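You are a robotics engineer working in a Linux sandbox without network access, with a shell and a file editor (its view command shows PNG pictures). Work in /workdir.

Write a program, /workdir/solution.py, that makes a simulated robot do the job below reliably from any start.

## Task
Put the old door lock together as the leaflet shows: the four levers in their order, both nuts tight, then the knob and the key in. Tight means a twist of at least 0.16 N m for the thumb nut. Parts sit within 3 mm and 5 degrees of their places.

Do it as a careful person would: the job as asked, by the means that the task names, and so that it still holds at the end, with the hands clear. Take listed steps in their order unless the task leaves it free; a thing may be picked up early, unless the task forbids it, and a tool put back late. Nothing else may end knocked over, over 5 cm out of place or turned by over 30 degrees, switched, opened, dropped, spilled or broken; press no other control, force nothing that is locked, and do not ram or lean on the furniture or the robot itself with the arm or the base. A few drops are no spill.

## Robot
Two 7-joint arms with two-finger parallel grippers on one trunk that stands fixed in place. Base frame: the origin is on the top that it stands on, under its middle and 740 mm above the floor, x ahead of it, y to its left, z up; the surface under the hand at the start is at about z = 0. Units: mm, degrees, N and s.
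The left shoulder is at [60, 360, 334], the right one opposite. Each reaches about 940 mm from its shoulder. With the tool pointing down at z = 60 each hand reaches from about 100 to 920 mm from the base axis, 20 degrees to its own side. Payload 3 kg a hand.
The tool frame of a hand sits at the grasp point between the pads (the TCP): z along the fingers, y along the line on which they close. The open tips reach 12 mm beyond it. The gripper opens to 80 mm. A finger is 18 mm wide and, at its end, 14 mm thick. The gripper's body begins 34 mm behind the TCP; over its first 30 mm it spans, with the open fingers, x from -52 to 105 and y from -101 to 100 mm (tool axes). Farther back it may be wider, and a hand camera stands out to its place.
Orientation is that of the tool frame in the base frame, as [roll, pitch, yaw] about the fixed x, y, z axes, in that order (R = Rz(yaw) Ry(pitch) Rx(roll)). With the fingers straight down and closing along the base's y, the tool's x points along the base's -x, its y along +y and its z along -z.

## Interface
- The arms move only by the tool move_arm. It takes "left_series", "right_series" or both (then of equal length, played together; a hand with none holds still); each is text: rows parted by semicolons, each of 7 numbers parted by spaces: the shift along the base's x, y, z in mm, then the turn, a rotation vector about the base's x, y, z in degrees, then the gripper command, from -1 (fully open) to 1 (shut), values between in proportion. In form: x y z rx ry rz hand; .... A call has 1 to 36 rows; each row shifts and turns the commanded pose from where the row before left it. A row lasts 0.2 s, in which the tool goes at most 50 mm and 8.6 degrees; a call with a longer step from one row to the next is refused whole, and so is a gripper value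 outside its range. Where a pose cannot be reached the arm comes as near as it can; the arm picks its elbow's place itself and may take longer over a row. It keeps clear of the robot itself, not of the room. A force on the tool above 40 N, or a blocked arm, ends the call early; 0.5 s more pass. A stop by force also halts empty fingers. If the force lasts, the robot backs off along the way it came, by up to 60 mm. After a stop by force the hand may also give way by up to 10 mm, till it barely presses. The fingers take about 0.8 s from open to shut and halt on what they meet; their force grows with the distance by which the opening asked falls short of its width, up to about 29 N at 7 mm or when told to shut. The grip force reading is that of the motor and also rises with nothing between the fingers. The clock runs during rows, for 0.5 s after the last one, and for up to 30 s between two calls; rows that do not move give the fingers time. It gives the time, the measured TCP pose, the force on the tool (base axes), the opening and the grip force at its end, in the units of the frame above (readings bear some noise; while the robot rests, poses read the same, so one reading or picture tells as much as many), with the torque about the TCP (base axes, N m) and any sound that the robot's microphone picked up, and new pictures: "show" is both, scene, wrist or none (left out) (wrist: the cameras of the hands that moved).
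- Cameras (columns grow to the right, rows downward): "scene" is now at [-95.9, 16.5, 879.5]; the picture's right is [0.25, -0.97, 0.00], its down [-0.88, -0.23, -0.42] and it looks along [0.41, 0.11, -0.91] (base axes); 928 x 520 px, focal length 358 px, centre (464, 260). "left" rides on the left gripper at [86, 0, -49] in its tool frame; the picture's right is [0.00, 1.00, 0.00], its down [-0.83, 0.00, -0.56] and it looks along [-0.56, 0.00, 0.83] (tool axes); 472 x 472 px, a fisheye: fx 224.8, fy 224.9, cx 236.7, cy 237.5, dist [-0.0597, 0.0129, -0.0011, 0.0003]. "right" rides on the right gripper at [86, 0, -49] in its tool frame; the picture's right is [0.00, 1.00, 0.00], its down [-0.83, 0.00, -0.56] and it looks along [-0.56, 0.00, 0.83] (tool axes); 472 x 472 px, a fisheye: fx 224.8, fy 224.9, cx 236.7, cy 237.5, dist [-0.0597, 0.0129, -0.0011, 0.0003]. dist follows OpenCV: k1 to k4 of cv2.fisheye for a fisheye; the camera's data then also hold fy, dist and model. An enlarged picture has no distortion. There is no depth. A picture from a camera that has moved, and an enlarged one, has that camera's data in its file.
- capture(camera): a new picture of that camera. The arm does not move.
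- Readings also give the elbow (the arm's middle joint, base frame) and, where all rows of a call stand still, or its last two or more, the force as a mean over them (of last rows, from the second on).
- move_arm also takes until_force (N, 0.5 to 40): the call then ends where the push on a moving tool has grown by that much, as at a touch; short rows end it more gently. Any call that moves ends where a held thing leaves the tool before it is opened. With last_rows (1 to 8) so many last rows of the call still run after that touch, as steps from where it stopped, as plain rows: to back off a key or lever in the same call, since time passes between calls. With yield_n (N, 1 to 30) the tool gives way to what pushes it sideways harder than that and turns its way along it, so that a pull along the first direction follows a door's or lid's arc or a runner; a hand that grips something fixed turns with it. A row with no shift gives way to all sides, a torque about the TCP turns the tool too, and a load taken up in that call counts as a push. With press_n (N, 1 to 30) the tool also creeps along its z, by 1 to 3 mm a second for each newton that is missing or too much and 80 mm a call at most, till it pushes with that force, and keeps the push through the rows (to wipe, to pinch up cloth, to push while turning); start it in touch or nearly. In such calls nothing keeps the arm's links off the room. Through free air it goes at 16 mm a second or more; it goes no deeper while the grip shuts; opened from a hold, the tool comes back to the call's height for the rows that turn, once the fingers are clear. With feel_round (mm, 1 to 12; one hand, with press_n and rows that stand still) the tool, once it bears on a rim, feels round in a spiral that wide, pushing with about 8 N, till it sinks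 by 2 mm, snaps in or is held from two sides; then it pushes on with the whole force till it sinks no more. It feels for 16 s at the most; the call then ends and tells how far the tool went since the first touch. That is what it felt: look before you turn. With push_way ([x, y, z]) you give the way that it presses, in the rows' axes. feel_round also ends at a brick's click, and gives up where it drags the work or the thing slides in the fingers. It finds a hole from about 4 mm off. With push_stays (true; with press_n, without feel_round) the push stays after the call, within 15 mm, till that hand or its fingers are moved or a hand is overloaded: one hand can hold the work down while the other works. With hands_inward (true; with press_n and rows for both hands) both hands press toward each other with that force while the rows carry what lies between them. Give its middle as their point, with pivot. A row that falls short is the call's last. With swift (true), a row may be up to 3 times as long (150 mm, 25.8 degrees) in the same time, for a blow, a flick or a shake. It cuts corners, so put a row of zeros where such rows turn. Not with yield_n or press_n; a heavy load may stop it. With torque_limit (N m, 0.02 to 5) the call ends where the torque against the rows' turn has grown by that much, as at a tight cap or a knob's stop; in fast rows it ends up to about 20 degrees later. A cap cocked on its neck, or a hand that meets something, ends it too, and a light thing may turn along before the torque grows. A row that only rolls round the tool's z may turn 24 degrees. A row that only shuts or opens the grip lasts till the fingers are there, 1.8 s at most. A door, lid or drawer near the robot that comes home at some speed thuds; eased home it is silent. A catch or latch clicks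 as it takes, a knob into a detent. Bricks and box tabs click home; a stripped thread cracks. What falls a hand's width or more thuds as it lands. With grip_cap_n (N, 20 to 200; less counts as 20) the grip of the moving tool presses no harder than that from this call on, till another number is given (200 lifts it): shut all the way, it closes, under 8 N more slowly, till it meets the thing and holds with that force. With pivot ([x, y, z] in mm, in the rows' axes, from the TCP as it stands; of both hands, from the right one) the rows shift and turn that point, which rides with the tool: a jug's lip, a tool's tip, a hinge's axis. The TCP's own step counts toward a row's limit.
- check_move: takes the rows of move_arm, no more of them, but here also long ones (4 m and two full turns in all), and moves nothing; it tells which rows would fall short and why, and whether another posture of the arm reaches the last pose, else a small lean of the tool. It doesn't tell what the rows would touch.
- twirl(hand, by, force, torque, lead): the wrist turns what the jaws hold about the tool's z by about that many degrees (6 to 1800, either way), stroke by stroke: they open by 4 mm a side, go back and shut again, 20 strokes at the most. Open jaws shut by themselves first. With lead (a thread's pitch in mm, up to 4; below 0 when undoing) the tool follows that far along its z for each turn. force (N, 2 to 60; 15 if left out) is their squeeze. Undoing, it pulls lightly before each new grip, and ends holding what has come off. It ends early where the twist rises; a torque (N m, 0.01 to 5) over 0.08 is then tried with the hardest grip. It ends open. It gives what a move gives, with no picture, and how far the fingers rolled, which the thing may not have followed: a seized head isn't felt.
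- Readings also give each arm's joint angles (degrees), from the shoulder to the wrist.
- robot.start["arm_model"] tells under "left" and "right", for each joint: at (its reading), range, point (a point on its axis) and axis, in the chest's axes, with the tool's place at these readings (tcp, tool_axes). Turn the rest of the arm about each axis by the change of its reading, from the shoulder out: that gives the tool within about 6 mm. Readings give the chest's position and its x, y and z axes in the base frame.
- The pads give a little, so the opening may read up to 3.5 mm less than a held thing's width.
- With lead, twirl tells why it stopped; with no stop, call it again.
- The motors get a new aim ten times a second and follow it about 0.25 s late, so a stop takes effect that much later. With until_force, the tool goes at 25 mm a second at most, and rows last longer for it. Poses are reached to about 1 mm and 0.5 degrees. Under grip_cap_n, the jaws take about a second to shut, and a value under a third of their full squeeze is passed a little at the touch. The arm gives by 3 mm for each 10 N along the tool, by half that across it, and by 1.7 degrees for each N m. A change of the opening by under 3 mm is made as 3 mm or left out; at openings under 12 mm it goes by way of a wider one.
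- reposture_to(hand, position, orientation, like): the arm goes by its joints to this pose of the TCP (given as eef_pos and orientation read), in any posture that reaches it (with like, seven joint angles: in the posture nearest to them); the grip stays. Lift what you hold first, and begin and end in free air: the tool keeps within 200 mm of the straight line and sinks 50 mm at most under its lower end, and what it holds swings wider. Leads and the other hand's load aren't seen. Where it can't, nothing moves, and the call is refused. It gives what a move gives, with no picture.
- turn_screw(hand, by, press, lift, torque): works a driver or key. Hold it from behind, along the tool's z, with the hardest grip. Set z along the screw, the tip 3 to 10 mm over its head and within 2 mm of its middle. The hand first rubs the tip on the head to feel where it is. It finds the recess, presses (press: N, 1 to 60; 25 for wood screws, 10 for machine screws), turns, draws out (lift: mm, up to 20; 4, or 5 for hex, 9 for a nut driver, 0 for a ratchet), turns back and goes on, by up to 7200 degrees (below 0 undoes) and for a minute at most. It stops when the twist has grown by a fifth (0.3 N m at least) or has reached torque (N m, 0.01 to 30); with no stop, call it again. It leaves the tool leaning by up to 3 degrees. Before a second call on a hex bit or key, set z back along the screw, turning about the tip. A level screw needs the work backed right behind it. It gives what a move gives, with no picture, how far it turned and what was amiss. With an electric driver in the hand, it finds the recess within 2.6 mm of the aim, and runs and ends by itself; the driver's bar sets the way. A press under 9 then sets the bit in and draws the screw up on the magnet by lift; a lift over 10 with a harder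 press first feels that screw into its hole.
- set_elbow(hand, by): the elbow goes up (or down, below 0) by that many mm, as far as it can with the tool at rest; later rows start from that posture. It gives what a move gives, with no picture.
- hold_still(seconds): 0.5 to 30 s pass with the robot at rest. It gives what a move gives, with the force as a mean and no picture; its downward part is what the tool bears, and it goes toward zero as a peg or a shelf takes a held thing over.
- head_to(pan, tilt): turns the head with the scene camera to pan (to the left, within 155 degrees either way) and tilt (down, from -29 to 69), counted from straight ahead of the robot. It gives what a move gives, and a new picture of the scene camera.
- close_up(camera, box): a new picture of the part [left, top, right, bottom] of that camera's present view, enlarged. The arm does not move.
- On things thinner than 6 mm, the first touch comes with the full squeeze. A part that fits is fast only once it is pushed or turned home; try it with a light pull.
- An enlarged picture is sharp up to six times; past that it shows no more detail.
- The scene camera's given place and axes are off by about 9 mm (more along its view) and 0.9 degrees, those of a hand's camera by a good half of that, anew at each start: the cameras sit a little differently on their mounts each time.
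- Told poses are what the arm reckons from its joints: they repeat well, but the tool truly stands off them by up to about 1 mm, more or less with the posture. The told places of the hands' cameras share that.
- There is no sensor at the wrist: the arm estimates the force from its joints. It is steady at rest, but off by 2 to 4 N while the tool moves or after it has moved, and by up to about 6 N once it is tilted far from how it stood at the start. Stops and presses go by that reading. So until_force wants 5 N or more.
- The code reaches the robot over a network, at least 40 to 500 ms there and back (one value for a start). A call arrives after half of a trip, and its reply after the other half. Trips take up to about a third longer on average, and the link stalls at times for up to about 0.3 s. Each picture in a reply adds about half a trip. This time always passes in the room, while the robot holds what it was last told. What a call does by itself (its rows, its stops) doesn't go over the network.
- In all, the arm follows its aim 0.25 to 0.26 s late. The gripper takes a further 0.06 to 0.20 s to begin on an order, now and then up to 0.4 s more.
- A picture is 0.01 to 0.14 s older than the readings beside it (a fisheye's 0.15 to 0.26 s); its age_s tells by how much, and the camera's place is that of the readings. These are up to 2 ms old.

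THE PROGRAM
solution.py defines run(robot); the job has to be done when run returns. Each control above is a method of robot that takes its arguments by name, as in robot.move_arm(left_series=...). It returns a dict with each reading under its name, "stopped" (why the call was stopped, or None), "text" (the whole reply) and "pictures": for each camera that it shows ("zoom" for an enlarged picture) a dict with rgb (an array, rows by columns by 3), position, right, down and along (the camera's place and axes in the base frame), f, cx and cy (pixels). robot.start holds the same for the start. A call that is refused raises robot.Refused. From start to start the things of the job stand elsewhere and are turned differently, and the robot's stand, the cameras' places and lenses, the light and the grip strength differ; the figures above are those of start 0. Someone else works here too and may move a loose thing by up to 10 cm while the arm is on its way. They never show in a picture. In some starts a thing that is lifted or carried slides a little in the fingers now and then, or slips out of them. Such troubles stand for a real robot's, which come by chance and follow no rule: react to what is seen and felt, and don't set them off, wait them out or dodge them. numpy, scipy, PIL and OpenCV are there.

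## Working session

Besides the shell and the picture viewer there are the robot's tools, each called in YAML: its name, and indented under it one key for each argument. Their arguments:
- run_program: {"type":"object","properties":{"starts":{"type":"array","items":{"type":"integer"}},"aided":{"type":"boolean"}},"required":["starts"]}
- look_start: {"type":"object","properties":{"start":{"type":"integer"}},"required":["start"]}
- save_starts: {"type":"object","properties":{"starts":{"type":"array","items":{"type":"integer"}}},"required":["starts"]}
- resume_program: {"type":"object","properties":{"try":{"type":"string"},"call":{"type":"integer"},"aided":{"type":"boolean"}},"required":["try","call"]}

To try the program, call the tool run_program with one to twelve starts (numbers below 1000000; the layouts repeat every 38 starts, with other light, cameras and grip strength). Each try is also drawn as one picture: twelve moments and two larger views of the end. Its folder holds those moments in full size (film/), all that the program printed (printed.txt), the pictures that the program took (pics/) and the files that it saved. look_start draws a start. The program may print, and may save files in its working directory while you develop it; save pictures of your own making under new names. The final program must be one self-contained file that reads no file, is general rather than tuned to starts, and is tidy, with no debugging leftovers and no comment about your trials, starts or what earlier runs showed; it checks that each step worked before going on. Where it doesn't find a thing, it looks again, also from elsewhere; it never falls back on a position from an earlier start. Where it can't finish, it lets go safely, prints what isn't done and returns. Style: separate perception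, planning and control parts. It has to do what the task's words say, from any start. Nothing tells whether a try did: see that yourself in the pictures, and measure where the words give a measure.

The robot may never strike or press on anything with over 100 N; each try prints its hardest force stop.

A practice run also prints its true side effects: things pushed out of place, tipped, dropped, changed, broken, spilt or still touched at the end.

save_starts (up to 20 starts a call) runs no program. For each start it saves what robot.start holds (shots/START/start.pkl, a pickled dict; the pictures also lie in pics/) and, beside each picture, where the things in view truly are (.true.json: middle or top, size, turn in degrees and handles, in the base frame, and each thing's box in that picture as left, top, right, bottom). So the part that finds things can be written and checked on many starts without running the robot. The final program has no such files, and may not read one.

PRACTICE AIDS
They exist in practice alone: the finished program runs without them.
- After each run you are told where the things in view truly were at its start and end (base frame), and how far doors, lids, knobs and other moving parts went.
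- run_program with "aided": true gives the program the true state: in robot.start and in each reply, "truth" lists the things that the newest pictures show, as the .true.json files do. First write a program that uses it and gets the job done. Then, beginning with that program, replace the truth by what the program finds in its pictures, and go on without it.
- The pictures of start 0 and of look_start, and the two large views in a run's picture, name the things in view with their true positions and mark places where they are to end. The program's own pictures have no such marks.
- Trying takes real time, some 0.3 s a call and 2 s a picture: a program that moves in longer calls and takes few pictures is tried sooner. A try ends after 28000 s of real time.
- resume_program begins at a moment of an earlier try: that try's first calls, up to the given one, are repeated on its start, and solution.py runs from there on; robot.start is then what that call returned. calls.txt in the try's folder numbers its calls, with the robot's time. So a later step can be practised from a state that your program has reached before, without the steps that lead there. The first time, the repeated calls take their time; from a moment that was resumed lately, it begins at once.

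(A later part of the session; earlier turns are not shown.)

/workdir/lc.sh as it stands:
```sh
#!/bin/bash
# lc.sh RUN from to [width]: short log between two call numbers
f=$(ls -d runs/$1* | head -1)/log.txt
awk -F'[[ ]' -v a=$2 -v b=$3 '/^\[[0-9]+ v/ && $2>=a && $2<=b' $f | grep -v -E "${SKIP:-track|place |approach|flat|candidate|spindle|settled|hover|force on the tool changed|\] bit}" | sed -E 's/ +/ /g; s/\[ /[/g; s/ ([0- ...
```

```bash
cd /workdir; cat src/g_job.py
```

```text
class Lookout:
    """Brings the hands and their cameras about and keeps the scene up to date."""
    STATIONS = ((300, 570, 450), (320, 170, 450)), ((480, 650, 430), (470, 370, 480), (180, 90, 420))

    def __init__(self, body, scene, planner):
        self.body, self.scene, self.planner = body, scene, planner

    def travel(self, hand, tool, posture):
        """Brings a hand to a pose in free air, in about that posture."""
        if other_hand(hand) not in self.body.loads:
            self.park(other_hand(hand))
        with self.planner.attempt(hand, tool):
            (posture,), (reached,) = self.body.arms[hand].solve(tool[None], posture)
            if not reached:
                raise NoWay(f'the {hand} arm does not reach there')
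            self._follow_route(hand, tool, posture)

    def park(self, hand):
        tool, posture = self.planner.parks[hand]
        if norm(self.body.tool(hand)[:3, 3] - tool[:3, 3]) > 10:
            self._follow_route(hand, tool, posture)

    def _follow_route(self, hand, tool, posture):
        for stop in self.planner.route(hand, posture)[:-1]:
            self.body.swing(hand, self.body.arms[hand].chain(stop)[0][0], stop)
        self.body.swing(hand, tool, posture)

    def survey(self, stations):
        """Views of the table from stations (x, how far aside, z), with each hand on its own side."""
        views = []
        for hand, station in itertools.product(HANDS, stations):
            self.travel(hand, *self.planner.station(hand, *station))
            x, y = station[0], self.body.tool(hand)[1, 3]
            views.append(self.body.look(hand, raised(rectangle(x - 380, x + 400, y - 500, y + 500), 0), 0))
            for x0, y0 in itertools.product((x - 350, x + 10), (y - 400, y - 20)):
                views.append(self.body.look(hand, raised(rectangle(x0, x0 + 400, y0, y0 + 420), 0), 0))
        return views

    def views_of(self, point, reach, distance, slants, earlier=(), **options):
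        """Views of all within reach of a point, each from another side."""
        views = []
        for slant in slants:
            for _ in range(4):
                with contextlib.suppress(NoWay):
                    hand, tool, posture = self.planner.viewpoint(point, distance, [*earlier, *views], slant, **options)
                    self.travel(hand, tool, posture)
                    views.append(self.body.look(hand, point, reach))
                    break
        return views

    def view_of_pads(self, hand):
        self.body.set_opening(hand, 0)
        view = self.body.look(hand, carry(self.body.tool(hand), SHUT_PADS.corners), 12)
        self.body.set_opening(hand, FULL_OPENING)
        return view

    def explore(self):
        """Finds the table, the leaflet and the case, corrects the cameras, and looks for all the rest."""
        scene, views = self.scene, []
        for hand in HANDS:
            self.body.rise(hand, max(420 - self.body.tool(hand)[2, 3], 0))
        for stations in self.STATIONS:
            if scene['leaflet'].pose is None or scene['case'].pose is None:
                views += self.survey(stations)
                scene.table = table_extent(views, [scene['robot']])
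                log('table', scene.table)  #dev
                if self.discover(scene['leaflet'], views, scene.table):
                    scene.end_table_behind_leaflet()
                    self.discover(scene['case'], views, scene.table)
        if scene['case'].pose is None:
            raise Trouble('the leaflet or the lock case is not found')
        scene.calibrate([view for hand in HANDS for view in self.views_of(
            scene['case'].middle, 105, 250, (10, 35, 35, 35, 25), hands=[hand], turned=True)],
            [self.view_of_pads(hand) for hand in HANDS])
        mark('calibrated')  #dev
        for thing in [scene['leaflet']] + scene.missing():
            self.discover(thing, views, scene.table)
        mark('explored')  #dev

    def discover(self, thing, views, area):
        """Searches the views for a thing and looks closely at the likely places; tells whether it is found."""
        tried = []
        for found in self.scene.candidates(thing, views, area):
            for score, pose in sorted(found, key=lambda item: -item[0])[:3]:
                middle = carry(pose, thing.shape.middle)
                log('candidate', thing.name, score, pose)  #dev
                if score > LIKELY and all(norm(middle - place) > 25 for place in tried):
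                    tried.append(middle)
                    self.scene.put(thing, pose)
                    if not thing.kind.loose or self.inspect(thing):
                        return True
        thing.pose = None
        return False

    def inspect(self, thing):
        """Looks closely at a thing from two sides; tells whether it is there."""
        reach = thing.shape.radius + 18
        views = self.views_of(thing.middle, reach, max(220, 2 * reach), (20, 30))
        thing.inspected = bool(views) and self.scene.refine(thing, views) > SEEN
        return thing.inspected

    def locate(self, thing):
        """Makes sure where a thing is: near its last place, or anywhere; tells whether it is found."""
        if thing.pose is not None:
            if thing.inspected or (thing.corners[:, 2].min() < 45 and self.inspect(thing)):
                return True
            place, thing.pose = thing.middle * [1, 1, 0], None
            if self.discover(thing, self.views_of(place, 170, 330, (10, 25)), area_round(place, 190)):
                return True
        return any(self.discover(thing, self.survey(stations), self.scene.table) for stations in self.STATIONS)

    def confirm(self, hand, thing):
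        """Checks from where a hand is that a thing has not moved by much, and notes just where it is."""
        view = self.body.look(hand, thing.corners, 10)
        if other_hand(hand) in self.body.loads:
            return self.confirm_offered(view, other_hand(hand))
        height, tilt = (0.02, 0.02) if thing.kind.rested(thing.pose) is not thing.pose else (0.5, 1.0)
        pose = self.scene.track(thing, [view], shift(*thing.middle), (3, 3, height, tilt, tilt, 4),
                                ((4, 4, 0, 0, 0, 5), 0.8))
        thing.inspected = pose is not None and np.max(norm(carry(pose, thing.shape.corners) - thing.corners)) < 6
        if thing.inspected:
            thing.pose = pose
        return thing.inspected

    def confirm_offered(self, view, giver):
        """Notes where a thing is that one hand holds out, as the other one sees it; tells whether it shows."""
        thing = self.body.loads[giver][0]
        own = self.body.look(giver, thing.corners, 8)
        own.blinds, view.blinds = (own.blinds + view.blinds,) * 2
        self.regard(giver, [own, view])
        pose = self.scene.track(thing, [view], shift(*thing.middle), (1.5, 1.5, 1.5, 1.5, 1.5, 1.5),
                                ((2, 2, 2, 0, 0, 0), 0.6), ((5, 5, 5, 4, 4, 4), 1.4))
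        if pose is not None:
            thing.pose = pose
            self.body.bear(giver, thing)
        return pose is not None

    def regard(self, hand, views=()):
        """Measures how a held thing sits in the fingers. Views of the key on edge do not tell that."""
        thing = self.body.loads[hand][0]
        eyes = [view.eye for view in views] or [(self.body.tool(hand) @ self.body.cameras[hand].mount)[:3, 3]]
        if thing is self.scene['key'] and np.abs(unit(eyes - thing.middle) @ thing.pose[:3, 1]).max() < 0.25:
            return
        views = views or [self.body.look(hand, thing.corners, 8)]
        pose = self.scene.track(thing, views, self.body.tool(hand), (2, 0.5, 2, 1, 6, 2), ((2, 0, 2, 0, 5, 3), 0.6),
                                ((8, 0, 8, 0, 20, 10), 1.6), ((16, 0, 16, 0, 70, 0), 4.0))
        thing.pose = self.scene.right_way_round(thing, thing.pose if pose is None else pose, views)
        self.body.bear(hand, thing)

    def side_views(self, hand):
        """The other hand's view of a held key or knob, whose lower end the holding hand sees badly."""
        thing, tool = self.body.loads[hand][0], self.body.tool(hand)
        views = self.views_of(thing.middle, 45, 260, [55], hands=[other_hand(hand)],
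                              along=thing.pose[:3, 1] if thing is self.scene['key'] else None)
        for view in views:
            view.blinds.append((gripper_shape(round(self.body.opening(hand))), tool))
        return views

    def sight_lock(self, views):
        """Measures where the lock is as a hand sees it in the posture that it has now; tells whether it shows."""
        offset = self.scene.lock_offset(views)
        self.scene.put(self.scene['case'], offset @ self.scene['case'].pose)
        return not np.array_equal(offset, np.eye(4))

    def sight_lock_past(self, hold):
        """The same from beside the lock, for a hand whose load would hide it from above."""
        for tool in self.planner.lookouts_past(hold):
            self.travel(hold.hand, tool, hold.posture)
            if self.sight_lock([self.body.look(hold.hand, self.scene['case'].corners, 6)]):
                break

    def place_is_free(self, hand, thing, pose):
        """Whether bare wood shows where a held thing is to be laid."""
        spots = carry(pose, thinned(thing.shape.cloud, 60))[:, None] * [1, 1, 0] + lattice((-15, 15), (-15, 15), [0])
        spots = spots.reshape(-1, 3)
        view = self.body.look(hand, spots, 10)
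        spots = spots[view.shows(spots, [thing])]
        odd = spots[view.look_up(view.colours['wood'], view.project(spots)[0]) < 0.2]
        log('place', len(odd), len(spots))  #dev
        if len(odd) > 0.08 * len(spots):
            self.scene.cluttered = np.concatenate([self.scene.cluttered, odd])
        return len(odd) <= 0.08 * len(spots)


class Handler:
    """Takes things, hands them over, lays them down and lets go of them."""

    def __init__(self, lookout):
        self.lookout, self.body, self.scene, self.planner = lookout, lookout.body, lookout.scene, lookout.planner

    def take(self, thing, hold, spare):
        """Grips a thing by a hold, having looked at it twice on the way in."""
        hand, opening = hold.hand, np.clip(hold.width + 2 * spare, 12, FULL_OPENING)
        self.lookout.travel(hand, thing.pose @ hold.grip @ shift(z=-STANDOFF), hold.posture)
        self.body.set_opening(hand, opening)
        for gap in (22, 0):
            with self.planner.attempt(hand, self.body.tool(hand)):
                if not self.lookout.confirm(hand, thing):
                    raise Trouble(f'the {thing.name} is no longer where it was')
            goal = thing.pose @ hold.grip @ shift(z=-gap)
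            if not gap:
                self.body.settle(hand, goal @ shift(z=-20), np.zeros(3), 0.5)
            touched = self.body.feel_to(hand, goal, 4.5 if gap else 2.5)
            log('approach', gap, touched, step_between(goal, self.body.tool(hand)))  #dev
            with self.planner.attempt(hand, goal):
                if norm(self.body.tool(hand)[:3, 3] - goal[:3, 3]) > 2.5:
                    raise Trouble(f'the fingers do not get to the {thing.name}')
        if not touched and is_shallow(thing, hold):
            self.body.feel_to(hand, shift(z=-2.5) @ goal, 0.8, 5)
            log('deeper', step_between(goal, self.body.tool(hand)))  #dev
        self.body.set_opening(hand, 0)
        thing.inspected = False
        log('gap', self.body.opening(hand), hold.width)  #dev
        with self.planner.attempt(hand, goal):
            if not max(hold.width - 4.5, 0.8) < self.body.opening(hand) < hold.width + 2:
                self.body.set_opening(hand, opening)
                raise Trouble(f'the fingers did not close on the {thing.name} as they should')
        for neighbour in self.scene.neighbours(thing, 4):
            neighbour.inspected = False
        thing.pose = self.body.tool(hand) @ inverse(hold.grip)
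        self.body.bear(hand, thing)

    def pinch(self, tool, hold, spare):
        """Shuts and opens the fingers at a tool pose, which brings what is between them to their middle."""
        self.lookout.travel(hold.hand, tool @ shift(z=-STANDOFF), hold.posture)
        self.body.set_opening(hold.hand, hold.width + 2 * spare)
        if not self.body.feel_to(hold.hand, tool):
            self.body.set_opening(hold.hand, 0)
            self.body.set_opening(hold.hand, hold.width + 2 * spare)
        self.body.glide(hold.hand, tool @ shift(z=-STANDOFF), 15)

    def lift(self, hand):
        thing = self.body.loads[hand][0]
        self.draw_back(hand, np.clip(self.scene.ceiling - thing.corners[:, 2].min(), 30, STANDOFF))
        self.lookout.regard(hand)

    def draw_back(self, hand, height):
        self.body.glide(hand, shift(*self.planner.way_up(hand, height)) @ self.body.tool(hand), 15)

    def hold(self, hand):
        """The hold that a hand has now."""
        return Hold(hand, self.body.loads[hand][1], self.body.opening(hand) + 1, 0.0)

    def release(self, hand, spare):
        thing = self.body.loads.pop(hand)[0]
        self.body.set_opening(hand, np.clip(self.body.opening(hand) + 1 + 2 * spare, 12, FULL_OPENING))
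        return thing

    def hand_over(self, give, take):
        thing = self.body.loads[give.hand][0]
        self.lookout.travel(give.hand, give.pose @ give.grip, give.posture)
        self.lookout.regard(give.hand)
        self.take(thing, take, TABLE_SPARE)
        self.release(give.hand, 2 * TABLE_SPARE)
        self.body.glide(give.hand, self.body.tool(give.hand) @ shift(z=-STANDOFF), 15)
        self.lookout.park(give.hand)
        self.lookout.regard(take.hand)

    def lay_down(self, hold):
        """Lays a held thing on the table; tells whether it did, or found the place taken or the thing held otherwise."""
        hand, thing = hold.hand, self.body.loads[hold.hand][0]
        self.lookout.travel(hand, shift(z=STANDOFF) @ hold.pose @ hold.grip, hold.posture)
        if not self.lookout.place_is_free(hand, thing, hold.pose):
            return False
        self.lookout.regard(hand)
        goal = shift(z=3) @ hold.pose @ self.body.loads[hand][1]
        if turn_between(goal, self.body.tool(hand)) > self.body.SMALL_TURN - 3:
            return False
        self.body.feel_to(hand, shift(z=max(-bulk_height(goal), 0)) @ goal)
        self.set_down(hand, np.clip(bulk_height(self.body.tool(hand)) + 1, 1, 11))
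        return True

    def set_down(self, hand, depth):
        """Lowers a held thing till it touches something, lets go and draws back."""
        touched = self.body.feel_to(hand, shift(z=-depth) @ self.body.tool(hand), 1.5, 5)
        log('set down', touched, self.body.loads[hand][0].pose)  #dev
        self.release(hand, TABLE_SPARE).inspected = False
        self.body.rise(hand, STANDOFF)

    def recover(self):
        """Frees the hands after something went wrong: what they hold is laid down, and they draw back."""
        for hand in HANDS:
            with contextlib.suppress(Trouble):
                if hand not in self.body.loads and self.body.commands[hand] == 1:
                    self.body.set_opening(hand, max(self.body.gaps.get(hand, 0) + 4, 12))
                if self.body.tool(hand)[2, 3] < 110:
                    self.draw_back(hand, min(120 - self.body.tool(hand)[2, 3], STANDOFF))
                elif len(self.body.loads) == 1 and hand not in self.body.loads:
                    self.body.glide(hand, self.body.tool(hand) @ shift(z=-30))
        for hand, (thing, _) in list(self.body.loads.items()):
            with contextlib.suppress(Trouble):
                for _ in range(3):
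                    if self.lay_down(self.planner.plan(thing, [self.hold(hand)], least=-2).hold):
                        break
            with contextlib.suppress(Trouble):
                while hand in self.body.loads:
                    height = thing.corners[:, 2].min()
                    touched = self.body.feel_to(hand, shift(z=-np.clip(height + 3, 3, 150)) @ self.body.tool(hand))
                    if touched or not 0 < thing.corners[:, 2].min() < height - 20:
                        self.set_down(hand, 1)


# ---------------------------------------------------------------------------------------------
# The job
# ---------------------------------------------------------------------------------------------

# A step of the leaflet. seat: the part's pose on its base; entry: how high over the seat it first meets the lock;
# drop: how high over the seat it is let go; home: under which height it can no longer rest on anything else;
# focus: its points that have to meet the lock, the main one first.
Step = namedtuple('Step', 'name base seat entry drop home focus')

STEPS = (
    Step('dead bolt', 'case', shift(-38, PIVOT[1], FLOOR), 18, 0, 4, [(38, 0, 0), (-40, 0, 0)]),
    *(Step(f'{material} lever', 'case', shift(-19, PIVOT[1], FLOOR + BOLT_PLATE + k * LEVER_PLATE),
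           14.4 - k * LEVER_PLATE, max(5.8 - k * LEVER_PLATE, 3), max(9 - k * LEVER_PLATE, 4.8),
           [(19, 0, 0), (-20, 0, 0)])
      for k, (material, _) in enumerate(LEVERS)),
    Step('follower', 'case', shift(*KNOB_WAY, FLOOR), 3.4, 0, 1.7, [(0, 0, 0), (0, 15, 10), (0, -15, 10)]),
    Step('latch', 'case', shift(-16.5, LATCH_WAY, FLOOR), 18, 0, 3, [(-20, 0, 0), (-60, 0, 0), (60, 0, 0)]),
    Step('cover', 'case', shift(z=RIM), STUD_TOP - RIM, 0, 1.6, [(0, 0, 0), *raised(np.array(STUDS), 0)]),
    *(Step(f'{which} nut', 'case', shift(*stud, COVER_TOP), STUD_TOP - COVER_TOP, 4.3, 7.3, [(0, 0, 0), (0, 0, 15)])
      for which, stud in zip(('first', 'second'), STUDS)),
    Step('knob', 'follower', shift(z=5.5), 14.8, 0, 7, [(0, 0, 0), (0, 0, 20)]),
    Step('key', 'cover', shift(*KEY_WAY, FLOOR - RIM), 21, 0, 3.2, [(0, 0, 0), (-12, 0, 19), (0, 0, 66)]),
)


class Job:
    def __init__(self, robot):
        self.body = Body(robot)
        self.scene = Scene([arm.shoulder for arm in self.body.arms.values()])
        self.planner = Planner(self.body, self.scene)
        self.lookout = Lookout(self.body, self.scene, self.planner)
        self.handler = Handler(self.lookout)
        self.to_do = list(STEPS)
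        watch(self)  #dev

    def run(self):
        try:
            self.lookout.explore()
            while self.to_do:
                mark(self.to_do[0].name)  #dev
                if self.to_do[0].name == 'cover':
                    self.review(('black lever', 'follower'))
                self.do(self.to_do[0])
                self.to_do.pop(0)
        except Trouble as trouble:
            print(f'Stopped, because {trouble}. Not done: {", ".join(step.name for step in self.to_do)}.')
        self.handler.recover()
        for hand in HANDS:
            with contextlib.suppress(Trouble):
                self.lookout.park(hand)

    def do(self, step):
        """Brings a part to its seat, trying again where something goes wrong."""
        thing, reason = self.scene[step.name], 'it could not be gripped as needed'
        for _ in range(24):
            try:
                if self.advance(step):
                    self.scene.lock.append(thing)
                    return
            except Lost:
                raise
            except Trouble as trouble:
                log('TROUBLE', trouble)  #dev
                reason, thing.inspected = trouble, False
                self.handler.recover()
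        raise Trouble(f'the {thing.name} does not come to its place ({reason})')

    def advance(self, step):
        """Does the next thing that a step needs; tells whether its part then sits in its place."""
        thing = self.scene[step.name]
        self.find(thing)
        if 'nut' in step.name and self.lies_within(step, 7, 8):
            hand = self.tighten(step)
        elif self.lies_within(step, 6, 8) and self.check(step):
            return True
        else:
            hand = self.move(thing, step)
        if hand is None:
            return False
        return self.check(step, hand) or (thing.name == 'key' and self.straighten(step))

    def review(self, names):
        """Looks again at parts that later ones may have nudged, and puts them right if need be."""
        for step in STEPS:
            if step.name in names and not self.check(step):
                self.scene.lock.remove(self.scene[step.name])
                self.do(step)

    def find(self, thing):
        """Locates a thing; if it does not show, things that lie on others are laid aside first."""
        while not self.lookout.locate(thing):
            on_top = [other for other in self.scene.others(*self.scene.lock)
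                      if other.name in ('dead bolt', 'latch', 'cover') and other.corners[:, 2].max() > 26]
            if not on_top:
                raise Lost(f'the {thing.name} is not found')
            self.find(on_top[0])
            self.move(on_top[0])

    def seats(self, step):
        """The poses in which a part counts as in its place."""
        return self.scene[step.base].pose @ step.seat @ self.scene[step.name].kind.twins

    def seat(self, step):
        """The one of these poses that is turned most nearly as the part is."""
        seats = self.seats(step)
        return seats[turn_between(seats, self.scene[step.name].pose).argmin()]

    def lies_within(self, step, distance, angle):
        """Whether a part is thought to be that near to its seat."""
        thing, seat = self.scene[step.name], self.seat(step)
        miss = step_between(seat @ shift(*thing.shape.middle), thing.pose @ shift(*thing.shape.middle))
        log('sits?', step.name, miss)  #dev
        return norm(miss[:3]) < distance and norm(miss[3:5] if 'nut' in step.name else miss[3:]) < angle

    def move(self, thing, step=None):
        """Takes a thing and brings it to its seat, or else a step nearer to it; with no step it is laid aside.
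        Gives the hand, if it let go of the thing at its seat."""
        seats = shift(z=step.drop) @ self.seats(step) if step else None
        slant = 4 if 'nut' in thing.name else 20 if thing.name == 'knob' else 50
        takes, spare = self.planner.takes(thing)
        in_the_way = self.scene.burdens(thing) or ([] if takes else self.scene.neighbours(thing, 60))
        if in_the_way and (step or self.scene.burdens(thing)):
            log('in the way', in_the_way[0].name)  #dev
            self.find(in_the_way[0])
            self.move(in_the_way[0])
            return None
        if not takes:
            raise Trouble(f'there is no way to grip the {thing.name}')
        plan = self.planner.plan(thing, takes, seats, slant)
        hold = plan.hold.before
        log('plan', thing.name, plan.where, hold.hand, hold.grip, hold.cost, plan.hold.cost, hold.posture, plan.hold.posture)  #dev
        self.handler.take(thing, hold, spare)
        self.handler.lift(hand := hold.hand)
        for _ in range(4):
            plan = self.planner.plan(thing, [self.handler.hold(hand)], seats, slant + 3, least=-1)
            log('then', plan.where, plan.hold.grip, plan.hold.pose)  #dev
            if plan.where == 'seat':
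                if self.insert(step, plan.hold):
                    return hand
            elif plan.where == 'hand':
                self.handler.hand_over(plan.hold, plan.then)
                hand = plan.then.hand
            elif self.handler.lay_down(plan.hold):
                return None
        raise Trouble(f'there is no place for the {thing.name}')

    def pictures(self, step, hand):
        """A view of a part and the whole lock, and a close one of where they meet."""
        thing, focus = self.scene[step.name], np.array(step.focus, float)
        meeting = np.concatenate([carry(thing.pose, focus), carry(shift(z=step.entry) @ self.seat(step), focus[:1])])
        return [self.body.look(hand, np.concatenate([thing.corners, self.scene['case'].corners]), 4),
                self.body.look(hand, meeting, 16)]

    def aim(self, step, hand):
        """The tool pose that brings a held part to its seat, by what the hand's camera sees now."""
        views = self.pictures(step, hand)
        if step.name != 'cover':
            self.lookout.sight_lock(views)
        self.lookout.regard(hand, views + (self.lookout.side_views(hand) if step.name in ('knob', 'key') else []))
        if step.base == 'follower':
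            self.scene.sight_follower(views[1:])
        thing, grip = self.body.loads[hand]
        seat = self.seat(step)
        if 'nut' in step.name:
            seat = seat @ yaw(heading(inverse(seat) @ thing.pose))
        return seat @ grip

    def insert(self, step, hold):
        """Lowers a held part into its seat and lets go; tells whether it did, or found it held otherwise."""
        hand, thing, body = hold.hand, self.scene[step.name], self.body
        if step.name == 'cover':
            self.lookout.sight_lock_past(hold)
        self.lookout.travel(hand, shift(z=STANDOFF) @ hold.pose @ hold.grip, hold.posture)
        goal = self.aim(step, hand)
        if turn_between(goal, body.tool(hand)) > body.SMALL_TURN - 3:
            return False
        body.feel_to(hand, shift(z=step.entry + 9) @ goal)
        for _ in range(5):
            goal = self.aim(step, hand)
            point = carry(inverse(body.loads[hand][1]), np.array(step.focus[0], float))
            log('aim', step_between(body.tool(hand), goal), 'grip', body.loads[hand][1])  #dev
            body.settle(hand, shift(z=step.entry + 2.5) @ goal, point, 0.3)
            log('settled', step_between(body.tool(hand), goal))  #dev
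            mark('hover ' + step.name)  #dev
            if self.press_home(step, hand, goal):
                break
            body.rise(hand, goal[2, 3] + step.entry + 9 - body.tool(hand)[2, 3])
        else:
            raise Trouble(f'the {thing.name} does not go in')
        if 'nut' in step.name:
            self.screw_down(step, hand)
        else:
            self.handler.release(hand, SEAT_SPARE)
        thing.pose = self.seat(step)
        body.rise(hand, 45)
        return True

    def press_home(self, step, hand, goal):
        """Feels the held part down to its seat; tells whether it got there."""
        def is_home():
            return self.body.tool(hand)[2, 3] - goal[2, 3] < step.home

        self.body.feel_to(hand, shift(z=step.drop - 0.8) @ goal, 1.5)
        log('press', step_between(goal, self.body.tool(hand)), self.body.state[hand + '_contact_force'])  #dev
        if not is_home():
            self.body.feel_round(hand, 3, 8)
            log('felt', step_between(goal, self.body.tool(hand)), self.body.state[hand + '_contact_force'])  #dev
        return is_home()

    def tighten(self, step):
        """Grips a nut that is on its stud already and screws it down; gives the hand."""
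        nut = self.scene[step.name]
        holds = self.planner.holds(nut, nut.pose[None], self.planner.offers(nut), TABLE_SPARE, slant=10)[0]
        if not holds:
            raise Trouble(f'there is no way to grip the {nut.name}')
        self.handler.take(nut, holds[0], TABLE_SPARE)
        self.screw_down(step, holds[0].hand)
        self.body.rise(holds[0].hand, 45)
        return holds[0].hand

    def screw_down(self, step, hand):
        """Turns a nut down its stud till it is tight; where the fingers slide on it, a lesser twist has to show."""
        for by, torque in ((720, 0.25),) * 5 + ((90, 0.21), (90, 0.18)):
            if self.body.twirl(hand, by, torque, THREAD_PITCH):
                return
            deep = shift(*carry(self.seat(step), (FINGER_TIP + 4) * Z)) @ yaw(heading(self.body.tool(hand))) @ roll(180)
            self.body.feel_to(hand, deep, 2)
        raise Trouble(f'the {step.name} does not get tight')

    def straighten(self, step):
        """Stands a key upright that leans in the keyhole, by pinching its ring both ways; tells whether it sits."""
        key = self.scene[step.name]
        key.pose = self.seat(step)
        for across in (Y, X, Y):
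            offers = [offer for offer in self.planner.offers(key)
                      if offer.grip[2, 3] > 60 and abs(offer.grip[:3, 1] @ across) > 0.9]
            for hold in self.planner.holds(key, key.pose[None], offers, 9, slant=20)[0][:1]:
                self.handler.pinch(key.pose @ hold.grip, hold, 9)
        return self.check(step)

    def is_seated(self, step, hand):
        """Whether a hand's camera shows a part in its place."""
        thing, believed = self.scene[step.name], self.scene[step.name].pose
        views = self.pictures(step, hand)
        if thing is not self.scene['cover']:
            self.lookout.sight_lock(views)
        seat = thing.pose = self.seat(step)
        pose = self.scene.track(thing, views, shift(*thing.middle), (1.5, 1.5, 1.5, 3, 3, 3),
                                ((2, 2, 3, 0, 0, 3), 0.8), ((2, 2, 0, 6, 6, 0), 0.8))
        thing.pose = believed if pose is None else pose
        return pose is not None and self.lies_within(step, 2.4, 4)

    def check(self, step, hand=None):
        """Whether a part sits in its place, seen by the hand that brought it or else from other sides."""
        thing, views = self.scene[step.name], []
        along = self.seat(step)[:3, 1] if step.name == 'key' else None
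        if hand and along is None and self.is_seated(step, hand):
            return True
        for slant in (20, 30) if along is None else (50, 40):
            views += self.lookout.views_of(thing.middle, 60, 230, [slant], views, along=along)
            if views and self.is_seated(step, views[-1].camera.hand):
                return True
        thing.inspected = False
        return False


def run(robot):
    Job(robot).run()
```

```bash
cd /workdir; ./lc.sh 040_start4 670 900 150 | head -70; echo; ./lc.sh 040_start9 710 900 150 | head -60
```

```text
[670 v219] then seat <0 -0 70.5 | 180 0 0> <355.2 -122.2 15.8 | -0.3 0.4 -90.5>
[676 v219] FAKE DROP key [22.18 -1.35]
[676 v219] ===== dropped (499 MB)
[676 v219] TROUBLE the key slipped out of the fingers
[685 v223] refine key 0.73 <362.9 -101.1 54.4 | 89 -5.9 19.8> [0.73 0.72
[685 v223] sits? key [20.14 -14.02 1.65 80.59 -64.19 88.2 ]
[685 v223] plan key hand right <-0 11.5 30.8 | 0 -60 90> 5.74 0.87
[694 v225] gap 4.80 6.40
[696 v226] then table <-0 11 31 | 1.3 -61.2 88.9> <428.8 72.6 8.2 | 90 0 -30>
[701 v228] set down True <429.5 72.8 4 | 90.1 0.1 -30.3>
[707 v230] refine key 0.59 <429.7 72.3 2.7 | 89 -2.9 -30.8> [0.59 0.54
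[707 v230] sits? key [55.07 162.29 -50.22 46.3 -81.6 46.75]
[707 v230] plan key hand right <0 9.8 30.5 | 90 90 0> 2.01 0.73
[720 v232] gap 5.00 6.40
[722 v233] then table <0.1 10.1 28.5 | 1.6 89.9 -89.3> <428.8 7.4 8.2 | 90 0 -150>
[728 v235] set down True <429.6 7.5 1.3 | 89.6 0.1 -150.2>
[734 v237] refine key 0.65 <432.5 4.9 1.7 | 88.8 -2.5 -149.3> [0.65 0.59
[734 v237] sits? key [57.58 159.56 -50.22 -47.82 -80.74 -46.8 ]
[734 v237] plan key hand right <0 9.8 30.5 | 90 90 0> 2.00 0.73
[742 v239] gap 5.00 6.40
[744 v240] then table <0.1 11.2 26.4 | -157 89.8 112.3> <442.6 21.2 8.2 | 90 0 -120>
[749 v242] set down True <442.9 21.9 1.2 | 90.1 -0.1 -120.1>
[755 v244] refine key 0.60 <446.7 20.2 2.9 | 89.3 -2.7 -119.8> [0.6 0.6
[755 v244] sits? key [58.52 161.53 -50.22 -24.4 -87.88 -23.46]
[755 v244] plan key hand right <0 9.8 30.5 | 90 90 0> 2.00 0.73
[763 v246] gap 5.00 6.40
[765 v247] then table <0.2 10.2 28.2 | 17.5 89.7 -73.8> <428.8 7.4 8.2 | 90 0 -150>
[770 v249] set down True <428.7 7.4 1.3 | 89.9 -0.1 -149.8>
[776 v251] refine key 0.59 <432.1 5 1.3 | 87.9 -2.4 -148.4> [0.59 0.58
[776 v251] sits? key [56.15 159.04 -50.22 -47.28 -80.96 -46.27]
[776 v251] plan key hand right <0 9.8 30.5 | 90 90 0> 2.00 0.73
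[784 v253] gap 5.00 6.40
[786 v254] then table <0.1 11.3 27.4 | -172.4 89.5 96.7> <372.3 40 8.2 | 90 0 90>
[793 v256] set down False <372.8 40.6 1.4 | 90 -0.1 90>
[799 v258] refine key 0.64 <369 40.8 2.5 | 89.2 -2.9 89.3> [0.64 0.61
[799 v258] sits? key [51.19 162.47 -50.22 127.59 -1.3 126.82]
[799 v258] plan key hand right <0 9.8 30.5 | 90 90 0> 2.00 0.73
[812 v260] gap 5.00 6.40
[814 v261] then table <0.1 12.2 27 | 177.6 89.5 86.7> <372.3 40 8.2 | 90 0 90>
[819 v263] set down False <372.9 40 1.1 | 89.8 0.1 90.2>
[825 v265] refine key 0.54 <369.3 40.3 3.2 | 91 -4.8 91> [0.54 0.53
[825 v265] sits? key [51.52 163.51 -50.9 -125.82 4.94 -122.66]
[825 v265] TROUBLE there is no way to grip the key
[825 v265] TROUBLE GAVE UP key
[828 v265] ===== end (499 MB)

[714 v235] FAKE DROP key [37.27 -23.4 ]
[714 v235] ===== dropped (525 MB)
[714 v235] TROUBLE the key slipped out of the fingers
[723 v239] refine key 0.70 <301.7 -81.3 39.3 | -89.4 -2.8 76.8> [0.7 0.7
[723 v239] sits? key [9.19 -0.86 -13.68 -119.04 11.3 119.77]
[723 v239] TROUBLE there is no way to grip the key
[727 v241] refine key 0.71 <302.1 -81.7 40.4 | -89.8 -3.1 76.2> [0.71 0.63
[727 v241] sits? key [9.73 -0.28 -13.26 -118.98 9.81 119.94]
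[727 v241] TROUBLE there is no way to grip the key
[731 v243] refine key 0.65 <301.8 -81.9 39.1 | -89.7 -1.5 77> [0.65 0.65
[731 v243] sits? key [9.31 -1.41 -14.16 -120.12 12.36 120.41]
[731 v243] TROUBLE there is no way to grip the key
[735 v245] refine key 0.70 <301.8 -81.6 39.5 | -89.4 -2.5 76.6> [0.7 0.67
[735 v245] sits? key [9.27 -0.52 -14.12 -118.23 10.28 121.16]
[735 v245] TROUBLE there is no way to grip the key
[739 v247] refine key 0.73 <302.2 -80.9 38.2 | -87.8 -1.5 77.2> [0.73 0.68
[739 v247] sits? key [9.7 -0.84 -12.98 -118.91 10.68 119.72]
[739 v247] TROUBLE there is no way to grip the key
[743 v249] refine key 0.70 <302.5 -81.5 40.5 | -89.5 -3.1 76.5> [0.7 0.64
[743 v249] sits? key [10.04 -0.64 -13.22 -117.76 10.21 120.36]
[743 v249] TROUBLE there is no way to grip the key
[747 v251] refine key 0.76 <301.9 -81.2 39.1 | -89.2 -3 77> [0.76 0.69
[747 v251] sits? key [9.29 -0.91 -13.9 -118.93 10.85 119.91]
[747 v251] TROUBLE there is no way to grip the key
[747 v251] TROUBLE GAVE UP key
[749 v251] ===== end (526 MB)
```

```bash
cd /workdir; cat src/d2_scene.py
```

```text
SURE, SEEN, LIKELY = 0.7, 0.5, 0.35
# Till the table is seen, the hands keep to this rectangle (x0, x1, y0, y1).
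NEAR_SPACE = (-100, 670, -400, 400)
LEVERS = (('brass', -20), ('steel', -18), ('copper', -16), ('black', -14))


def area_round(point, reach):
    return point[0] - reach, point[0] + reach, point[1] - reach, point[1] + reach


def best_of(found):
    return max(found, key=lambda item: item[0], default=(0.0, None))


class Scene:
    """The things on the table, in the order in which they are looked for, and where they are."""

    def __init__(self, shoulders):
        nut = nut_kind()
        kinds = {'robot': trunk_kind(shoulders), 'leaflet': leaflet_kind(), 'case': case_kind(), 'jig': jig_kind(),
                 'cover': cover_kind(), 'knob': knob_kind(), 'dead bolt': dead_bolt_kind(), 'latch': latch_kind(),
                 **{f'{material} lever': lever_kind(material, gate) for material, gate in LEVERS},
                 'board': board_kind(), 'follower': follower_kind(), 'first nut': nut, 'second nut': nut,
                 'key block': key_block_kind(), 'key': key_kind()}
        self.things = {name: Thing(name, kind) for name, kind in kinds.items()}
        self['robot'].pose = np.eye(4)
        self.lock = [self['case'], self['jig']]
        self.socket = socket_shape()
        self.table = NEAR_SPACE
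        self.cluttered = np.zeros((0, 3))

    def __getitem__(self, name):
        return self.things[name]

    def others(self, *without):
        return [thing for thing in self.things.values() if thing.pose is not None and thing not in without]

    def missing(self):
        return [thing for thing in self.things.values() if thing.pose is None]

    @property
    def ceiling(self):
        """The height under which a hand may meet something that is not known."""
        return max([70] + [thing.shape.corners[:, 2].max() + 20 for thing in self.missing()])

    def put(self, thing, pose):
        """Notes where a thing is; all that belongs to the lock goes with any of its parts."""
        if thing in self.lock:
            for part in set(self.lock) - {thing}:
                part.pose = pose if part.pose is None else pose @ inverse(thing.pose) @ part.pose
        thing.pose = pose

    def end_table_behind_leaflet(self):
        """The leaflet stands at the back of the table, which bounds where the wall can be."""
        near, far, right, left = self.table
        self.table = near, np.clip(far, *self['leaflet'].pose[0, 3] + np.array([110, 235])), right, left

    def neighbours(self, thing, reach):
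        """The loose things within reach of a thing, the nearest first."""
        tree = cKDTree(carry(thing.pose, thing.shape.cloud))
        gaps = {other: tree.query(carry(other.pose, thinned(other.shape.cloud, 400)))[0].min()
                for other in self.others(thing, *self.lock) if other.kind.loose}
        return sorted((other for other in gaps if gaps[other] < reach), key=gaps.get)

    def burdens(self, thing):
        """The loose things that lie on a thing."""
        def over(upper, lower):
            above = carry(lower.pose, thinned(lower.shape.skin, 400))[:, None] + np.arange(3, 40, 2)[:, None] * Z
            return np.sum(upper.shape.distance(carry(inverse(upper.pose), above)).min(1) < 0)
        return [other for other in self.neighbours(thing, 25) if over(other, thing) > over(thing, other) + 1]

    def candidates(self, thing, views, area):
        """Poses that a thing may have according to the views, as (belief, pose): the usual ones first."""
        kind, others = thing.kind, self.others(thing, self['jig'] if thing is self['case'] else None)
        if thing is self['leaflet']:
            yield [find_leaflet(views[::max(len(views) // 4, 1)], area, others)]
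            return
        if thing is self['key'] and self['key block'].pose is not None:
            steps = lattice(*[(-2, 0, 2)] * 3, [0], [0], (-10, 0, 10))
            yield [best_fit(kind.shape, stand, views, others, stand, (2, 2, 2, 2, 2, 6), steps, 1.0)
                   for stand in self['key block'].pose @ np.array([yaw(0), yaw(180)]) @ KEY_IN_BLOCK]
        yield search(kind, views, others, area, kind.rests[:1], 5)
        if len(kind.rests) > 1 or kind.leans:
            yield [(0.93 * score, pose) for score, pose in search(kind, views, others, area, kind.rests[1:] + kind.leans, 6)]
        if thing.fallen:
            yield [(0.93 * score, pose) for score, pose in search_fallen(kind, views, others, area)]

    def refine(self, thing, views):
        """Fits a thing to close views of it, trying all ways in which it can lie there; gives the belief."""
        shape, span = thing.shape, (-6, -3, 0, 3, 6)
        found = [best_fit(shape, thing.pose, views, self.others(thing), shift(*thing.middle), thing.kind.slack,
                          lattice(span, span, span, [0], [0], span), 1.2)]
        for more in self.candidates(thing, views, area_round(thing.middle, shape.radius + 20)) if thing.kind.loose else ():
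            found += more
        score = best_of(found)[0]
        log('refine', thing.name, score, best_of(found)[1], np.array(sorted(s for s, _ in found)[::-1][:6]))  #dev
        if score > SEEN:
            pose = max((pose for rival, pose in found if rival > score - 0.1),
                       key=lambda pose: evidence(shape, pose, views, self.others(thing)))
            log('chosen', pose, evidence(shape, pose, views, self.others(thing)), evidence(shape, best_of(found)[1], views, self.others(thing))) if turn_between(pose, best_of(found)[1]) > 10 else None  #dev
            thing.pose = self.settled(thing, pose, views) if thing.kind.loose else pose
        return score

    def settled(self, thing, pose, views):
        """A pose that is nearly flat made quite flat, unless the views speak against it."""
        shape, others = thing.shape, self.others(thing)
        flat = thing.kind.rested(pose, 8)
        if flat is not pose:
            flat = fit(shape, flat, views, others, (3, 3, 0.02, 0.02, 0.02, 4), 2.0)
            log('flat?', belief(shape, flat, views, others), belief(shape, pose, views, others), flat)  #dev
            if belief(shape, flat, views, others) > belief(shape, pose, views, others) - 0.06:
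                pose = flat
        return thing.kind.rested(pose)

    def track(self, thing, views, frame, slack, *rounds):
        """Fits a thing near where it is thought to be, in rounds (spans in the frame's axes, blur) that
        look ever wider till it is clearly seen. Gives the pose, or None."""
        others, found = self.others(thing, self['jig'] if thing is self['case'] else None), []
        for spans, blur in rounds:
            steps = lattice(*[np.linspace(-span, span, 5) if span else [0] for span in spans])
            score, pose = best_fit(thing.shape, thing.pose, views, others, frame, slack, steps, blur)
            moved = norm(carry(pose, thing.shape.corners) - thing.corners).mean()
            found.append((score - 0.16 * soft_step(moved, 2, 10), pose))
            log('track', thing.name, found[-1][0], step_between(thing.pose @ shift(*thing.shape.middle), found[-1][1] @ shift(*thing.shape.middle)))  #dev
            if found[-1][0] > SURE:
                break
        score, pose = best_of(found)
        return pose if score > SEEN - 0.1 else None

    def lock_offset(self, views):
        """The move from where the lock is thought to be to where the views show it; none if they do not."""
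        part = self['cover' if self['cover'] in self.lock else 'case']
        pose = self.track(part, views, shift(*part.middle), (2, 2, 1.2, 0.3, 0.3, 0.6),
                          ((2, 2, 0, 0, 0, 0), 0.6), ((8, 8, 0, 0, 0, 3), 1.8))
        return np.eye(4) if pose is None else pose @ inverse(part.pose)

    def sight_follower(self, views):
        """Fits the follower to what shows of it in the cover's hole, which holds it to about its middle."""
        follower, hole = self['follower'], self['cover'].pose @ shift(*KNOB_WAY, FLOOR - RIM)
        follower.pose = fit(self.socket, hole @ yaw(heading(inverse(hole) @ follower.pose)), views, [self['knob']],
                            (0.5, 0.5, 0.2, 0.1, 0.1, 3), 1.0)
        log('follower', inverse(hole) @ follower.pose)  #dev

    def right_way_round(self, thing, pose, views):
        """Looks for the small parts that tell how the key and the knob are turned: the bit and the spindle."""
        if thing is self['key']:
            kept, turned = (evidence(KEY_BIT, pose @ yaw(angle), views, self.others(thing)) for angle in (0, 180))
            log('bit', kept, turned)  #dev
            return pose @ yaw(180) if turned > max(kept, 0) + 4 else pose
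        if thing is self['knob']:
            head = Thing('head', Kind(Shape(thing.shape.solids[1:])))
            head.pose = pose
            fits = [fit(SPINDLE, pose @ yaw(angle), views, [head], (0.7, 0.7, 0.7, 0.3, 0.3, 8), 1.0, pose)
                    for angle in range(-40, 50, 10)]
            log('spindle', np.array([(heading(inverse(pose) @ f), belief(SPINDLE, f, views, [head])) for f in fits]).T)  #dev
            return best_of([(LIKELY, pose)] + [(belief(SPINDLE, fitted, views, [head]), fitted) for fitted in fits])[1]
        return pose

    def calibrate(self, views, pad_views):
        """Corrects the cameras by views of the case from all sides and one each of its hand's shut pads."""
        case, cameras = self['case'], [view.camera for view in pad_views]
        for reach, blur in ((18, 1.8), (5, 0.8), (2.5, 0.5)):
            span = np.linspace(-reach, reach, 11)
            steps = lattice(span, span, span[2::3], [0], [0], span[4:7] / 2)
            fits = [(view, *best_fit(case.shape, case.pose, [view], [], shift(*case.middle),
                                     (6, 6, 6, 1.5, 1.5, 2), steps, blur)) for view in views]
            sightings = [(view, pose) for view, score, pose in fits if score > LIKELY + 0.1]
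            if any(sum(view.camera is camera for view, _ in sightings) < 3 for camera in cameras):
                raise Trouble('the case is not seen well enough to correct the cameras')
            level = shift(*case.pose[:2, 3], JIG_HEIGHT) @ yaw(heading(case.pose))
            pads = [find_pads(view) if reach < 10 else None for view in pad_views]
            self.put(case, calibrate(cameras, sightings, level, pads))
        log('cal', np.array([score for _, score, _ in fits]), case.pose, *[c.correction for c in cameras])  #dev
```

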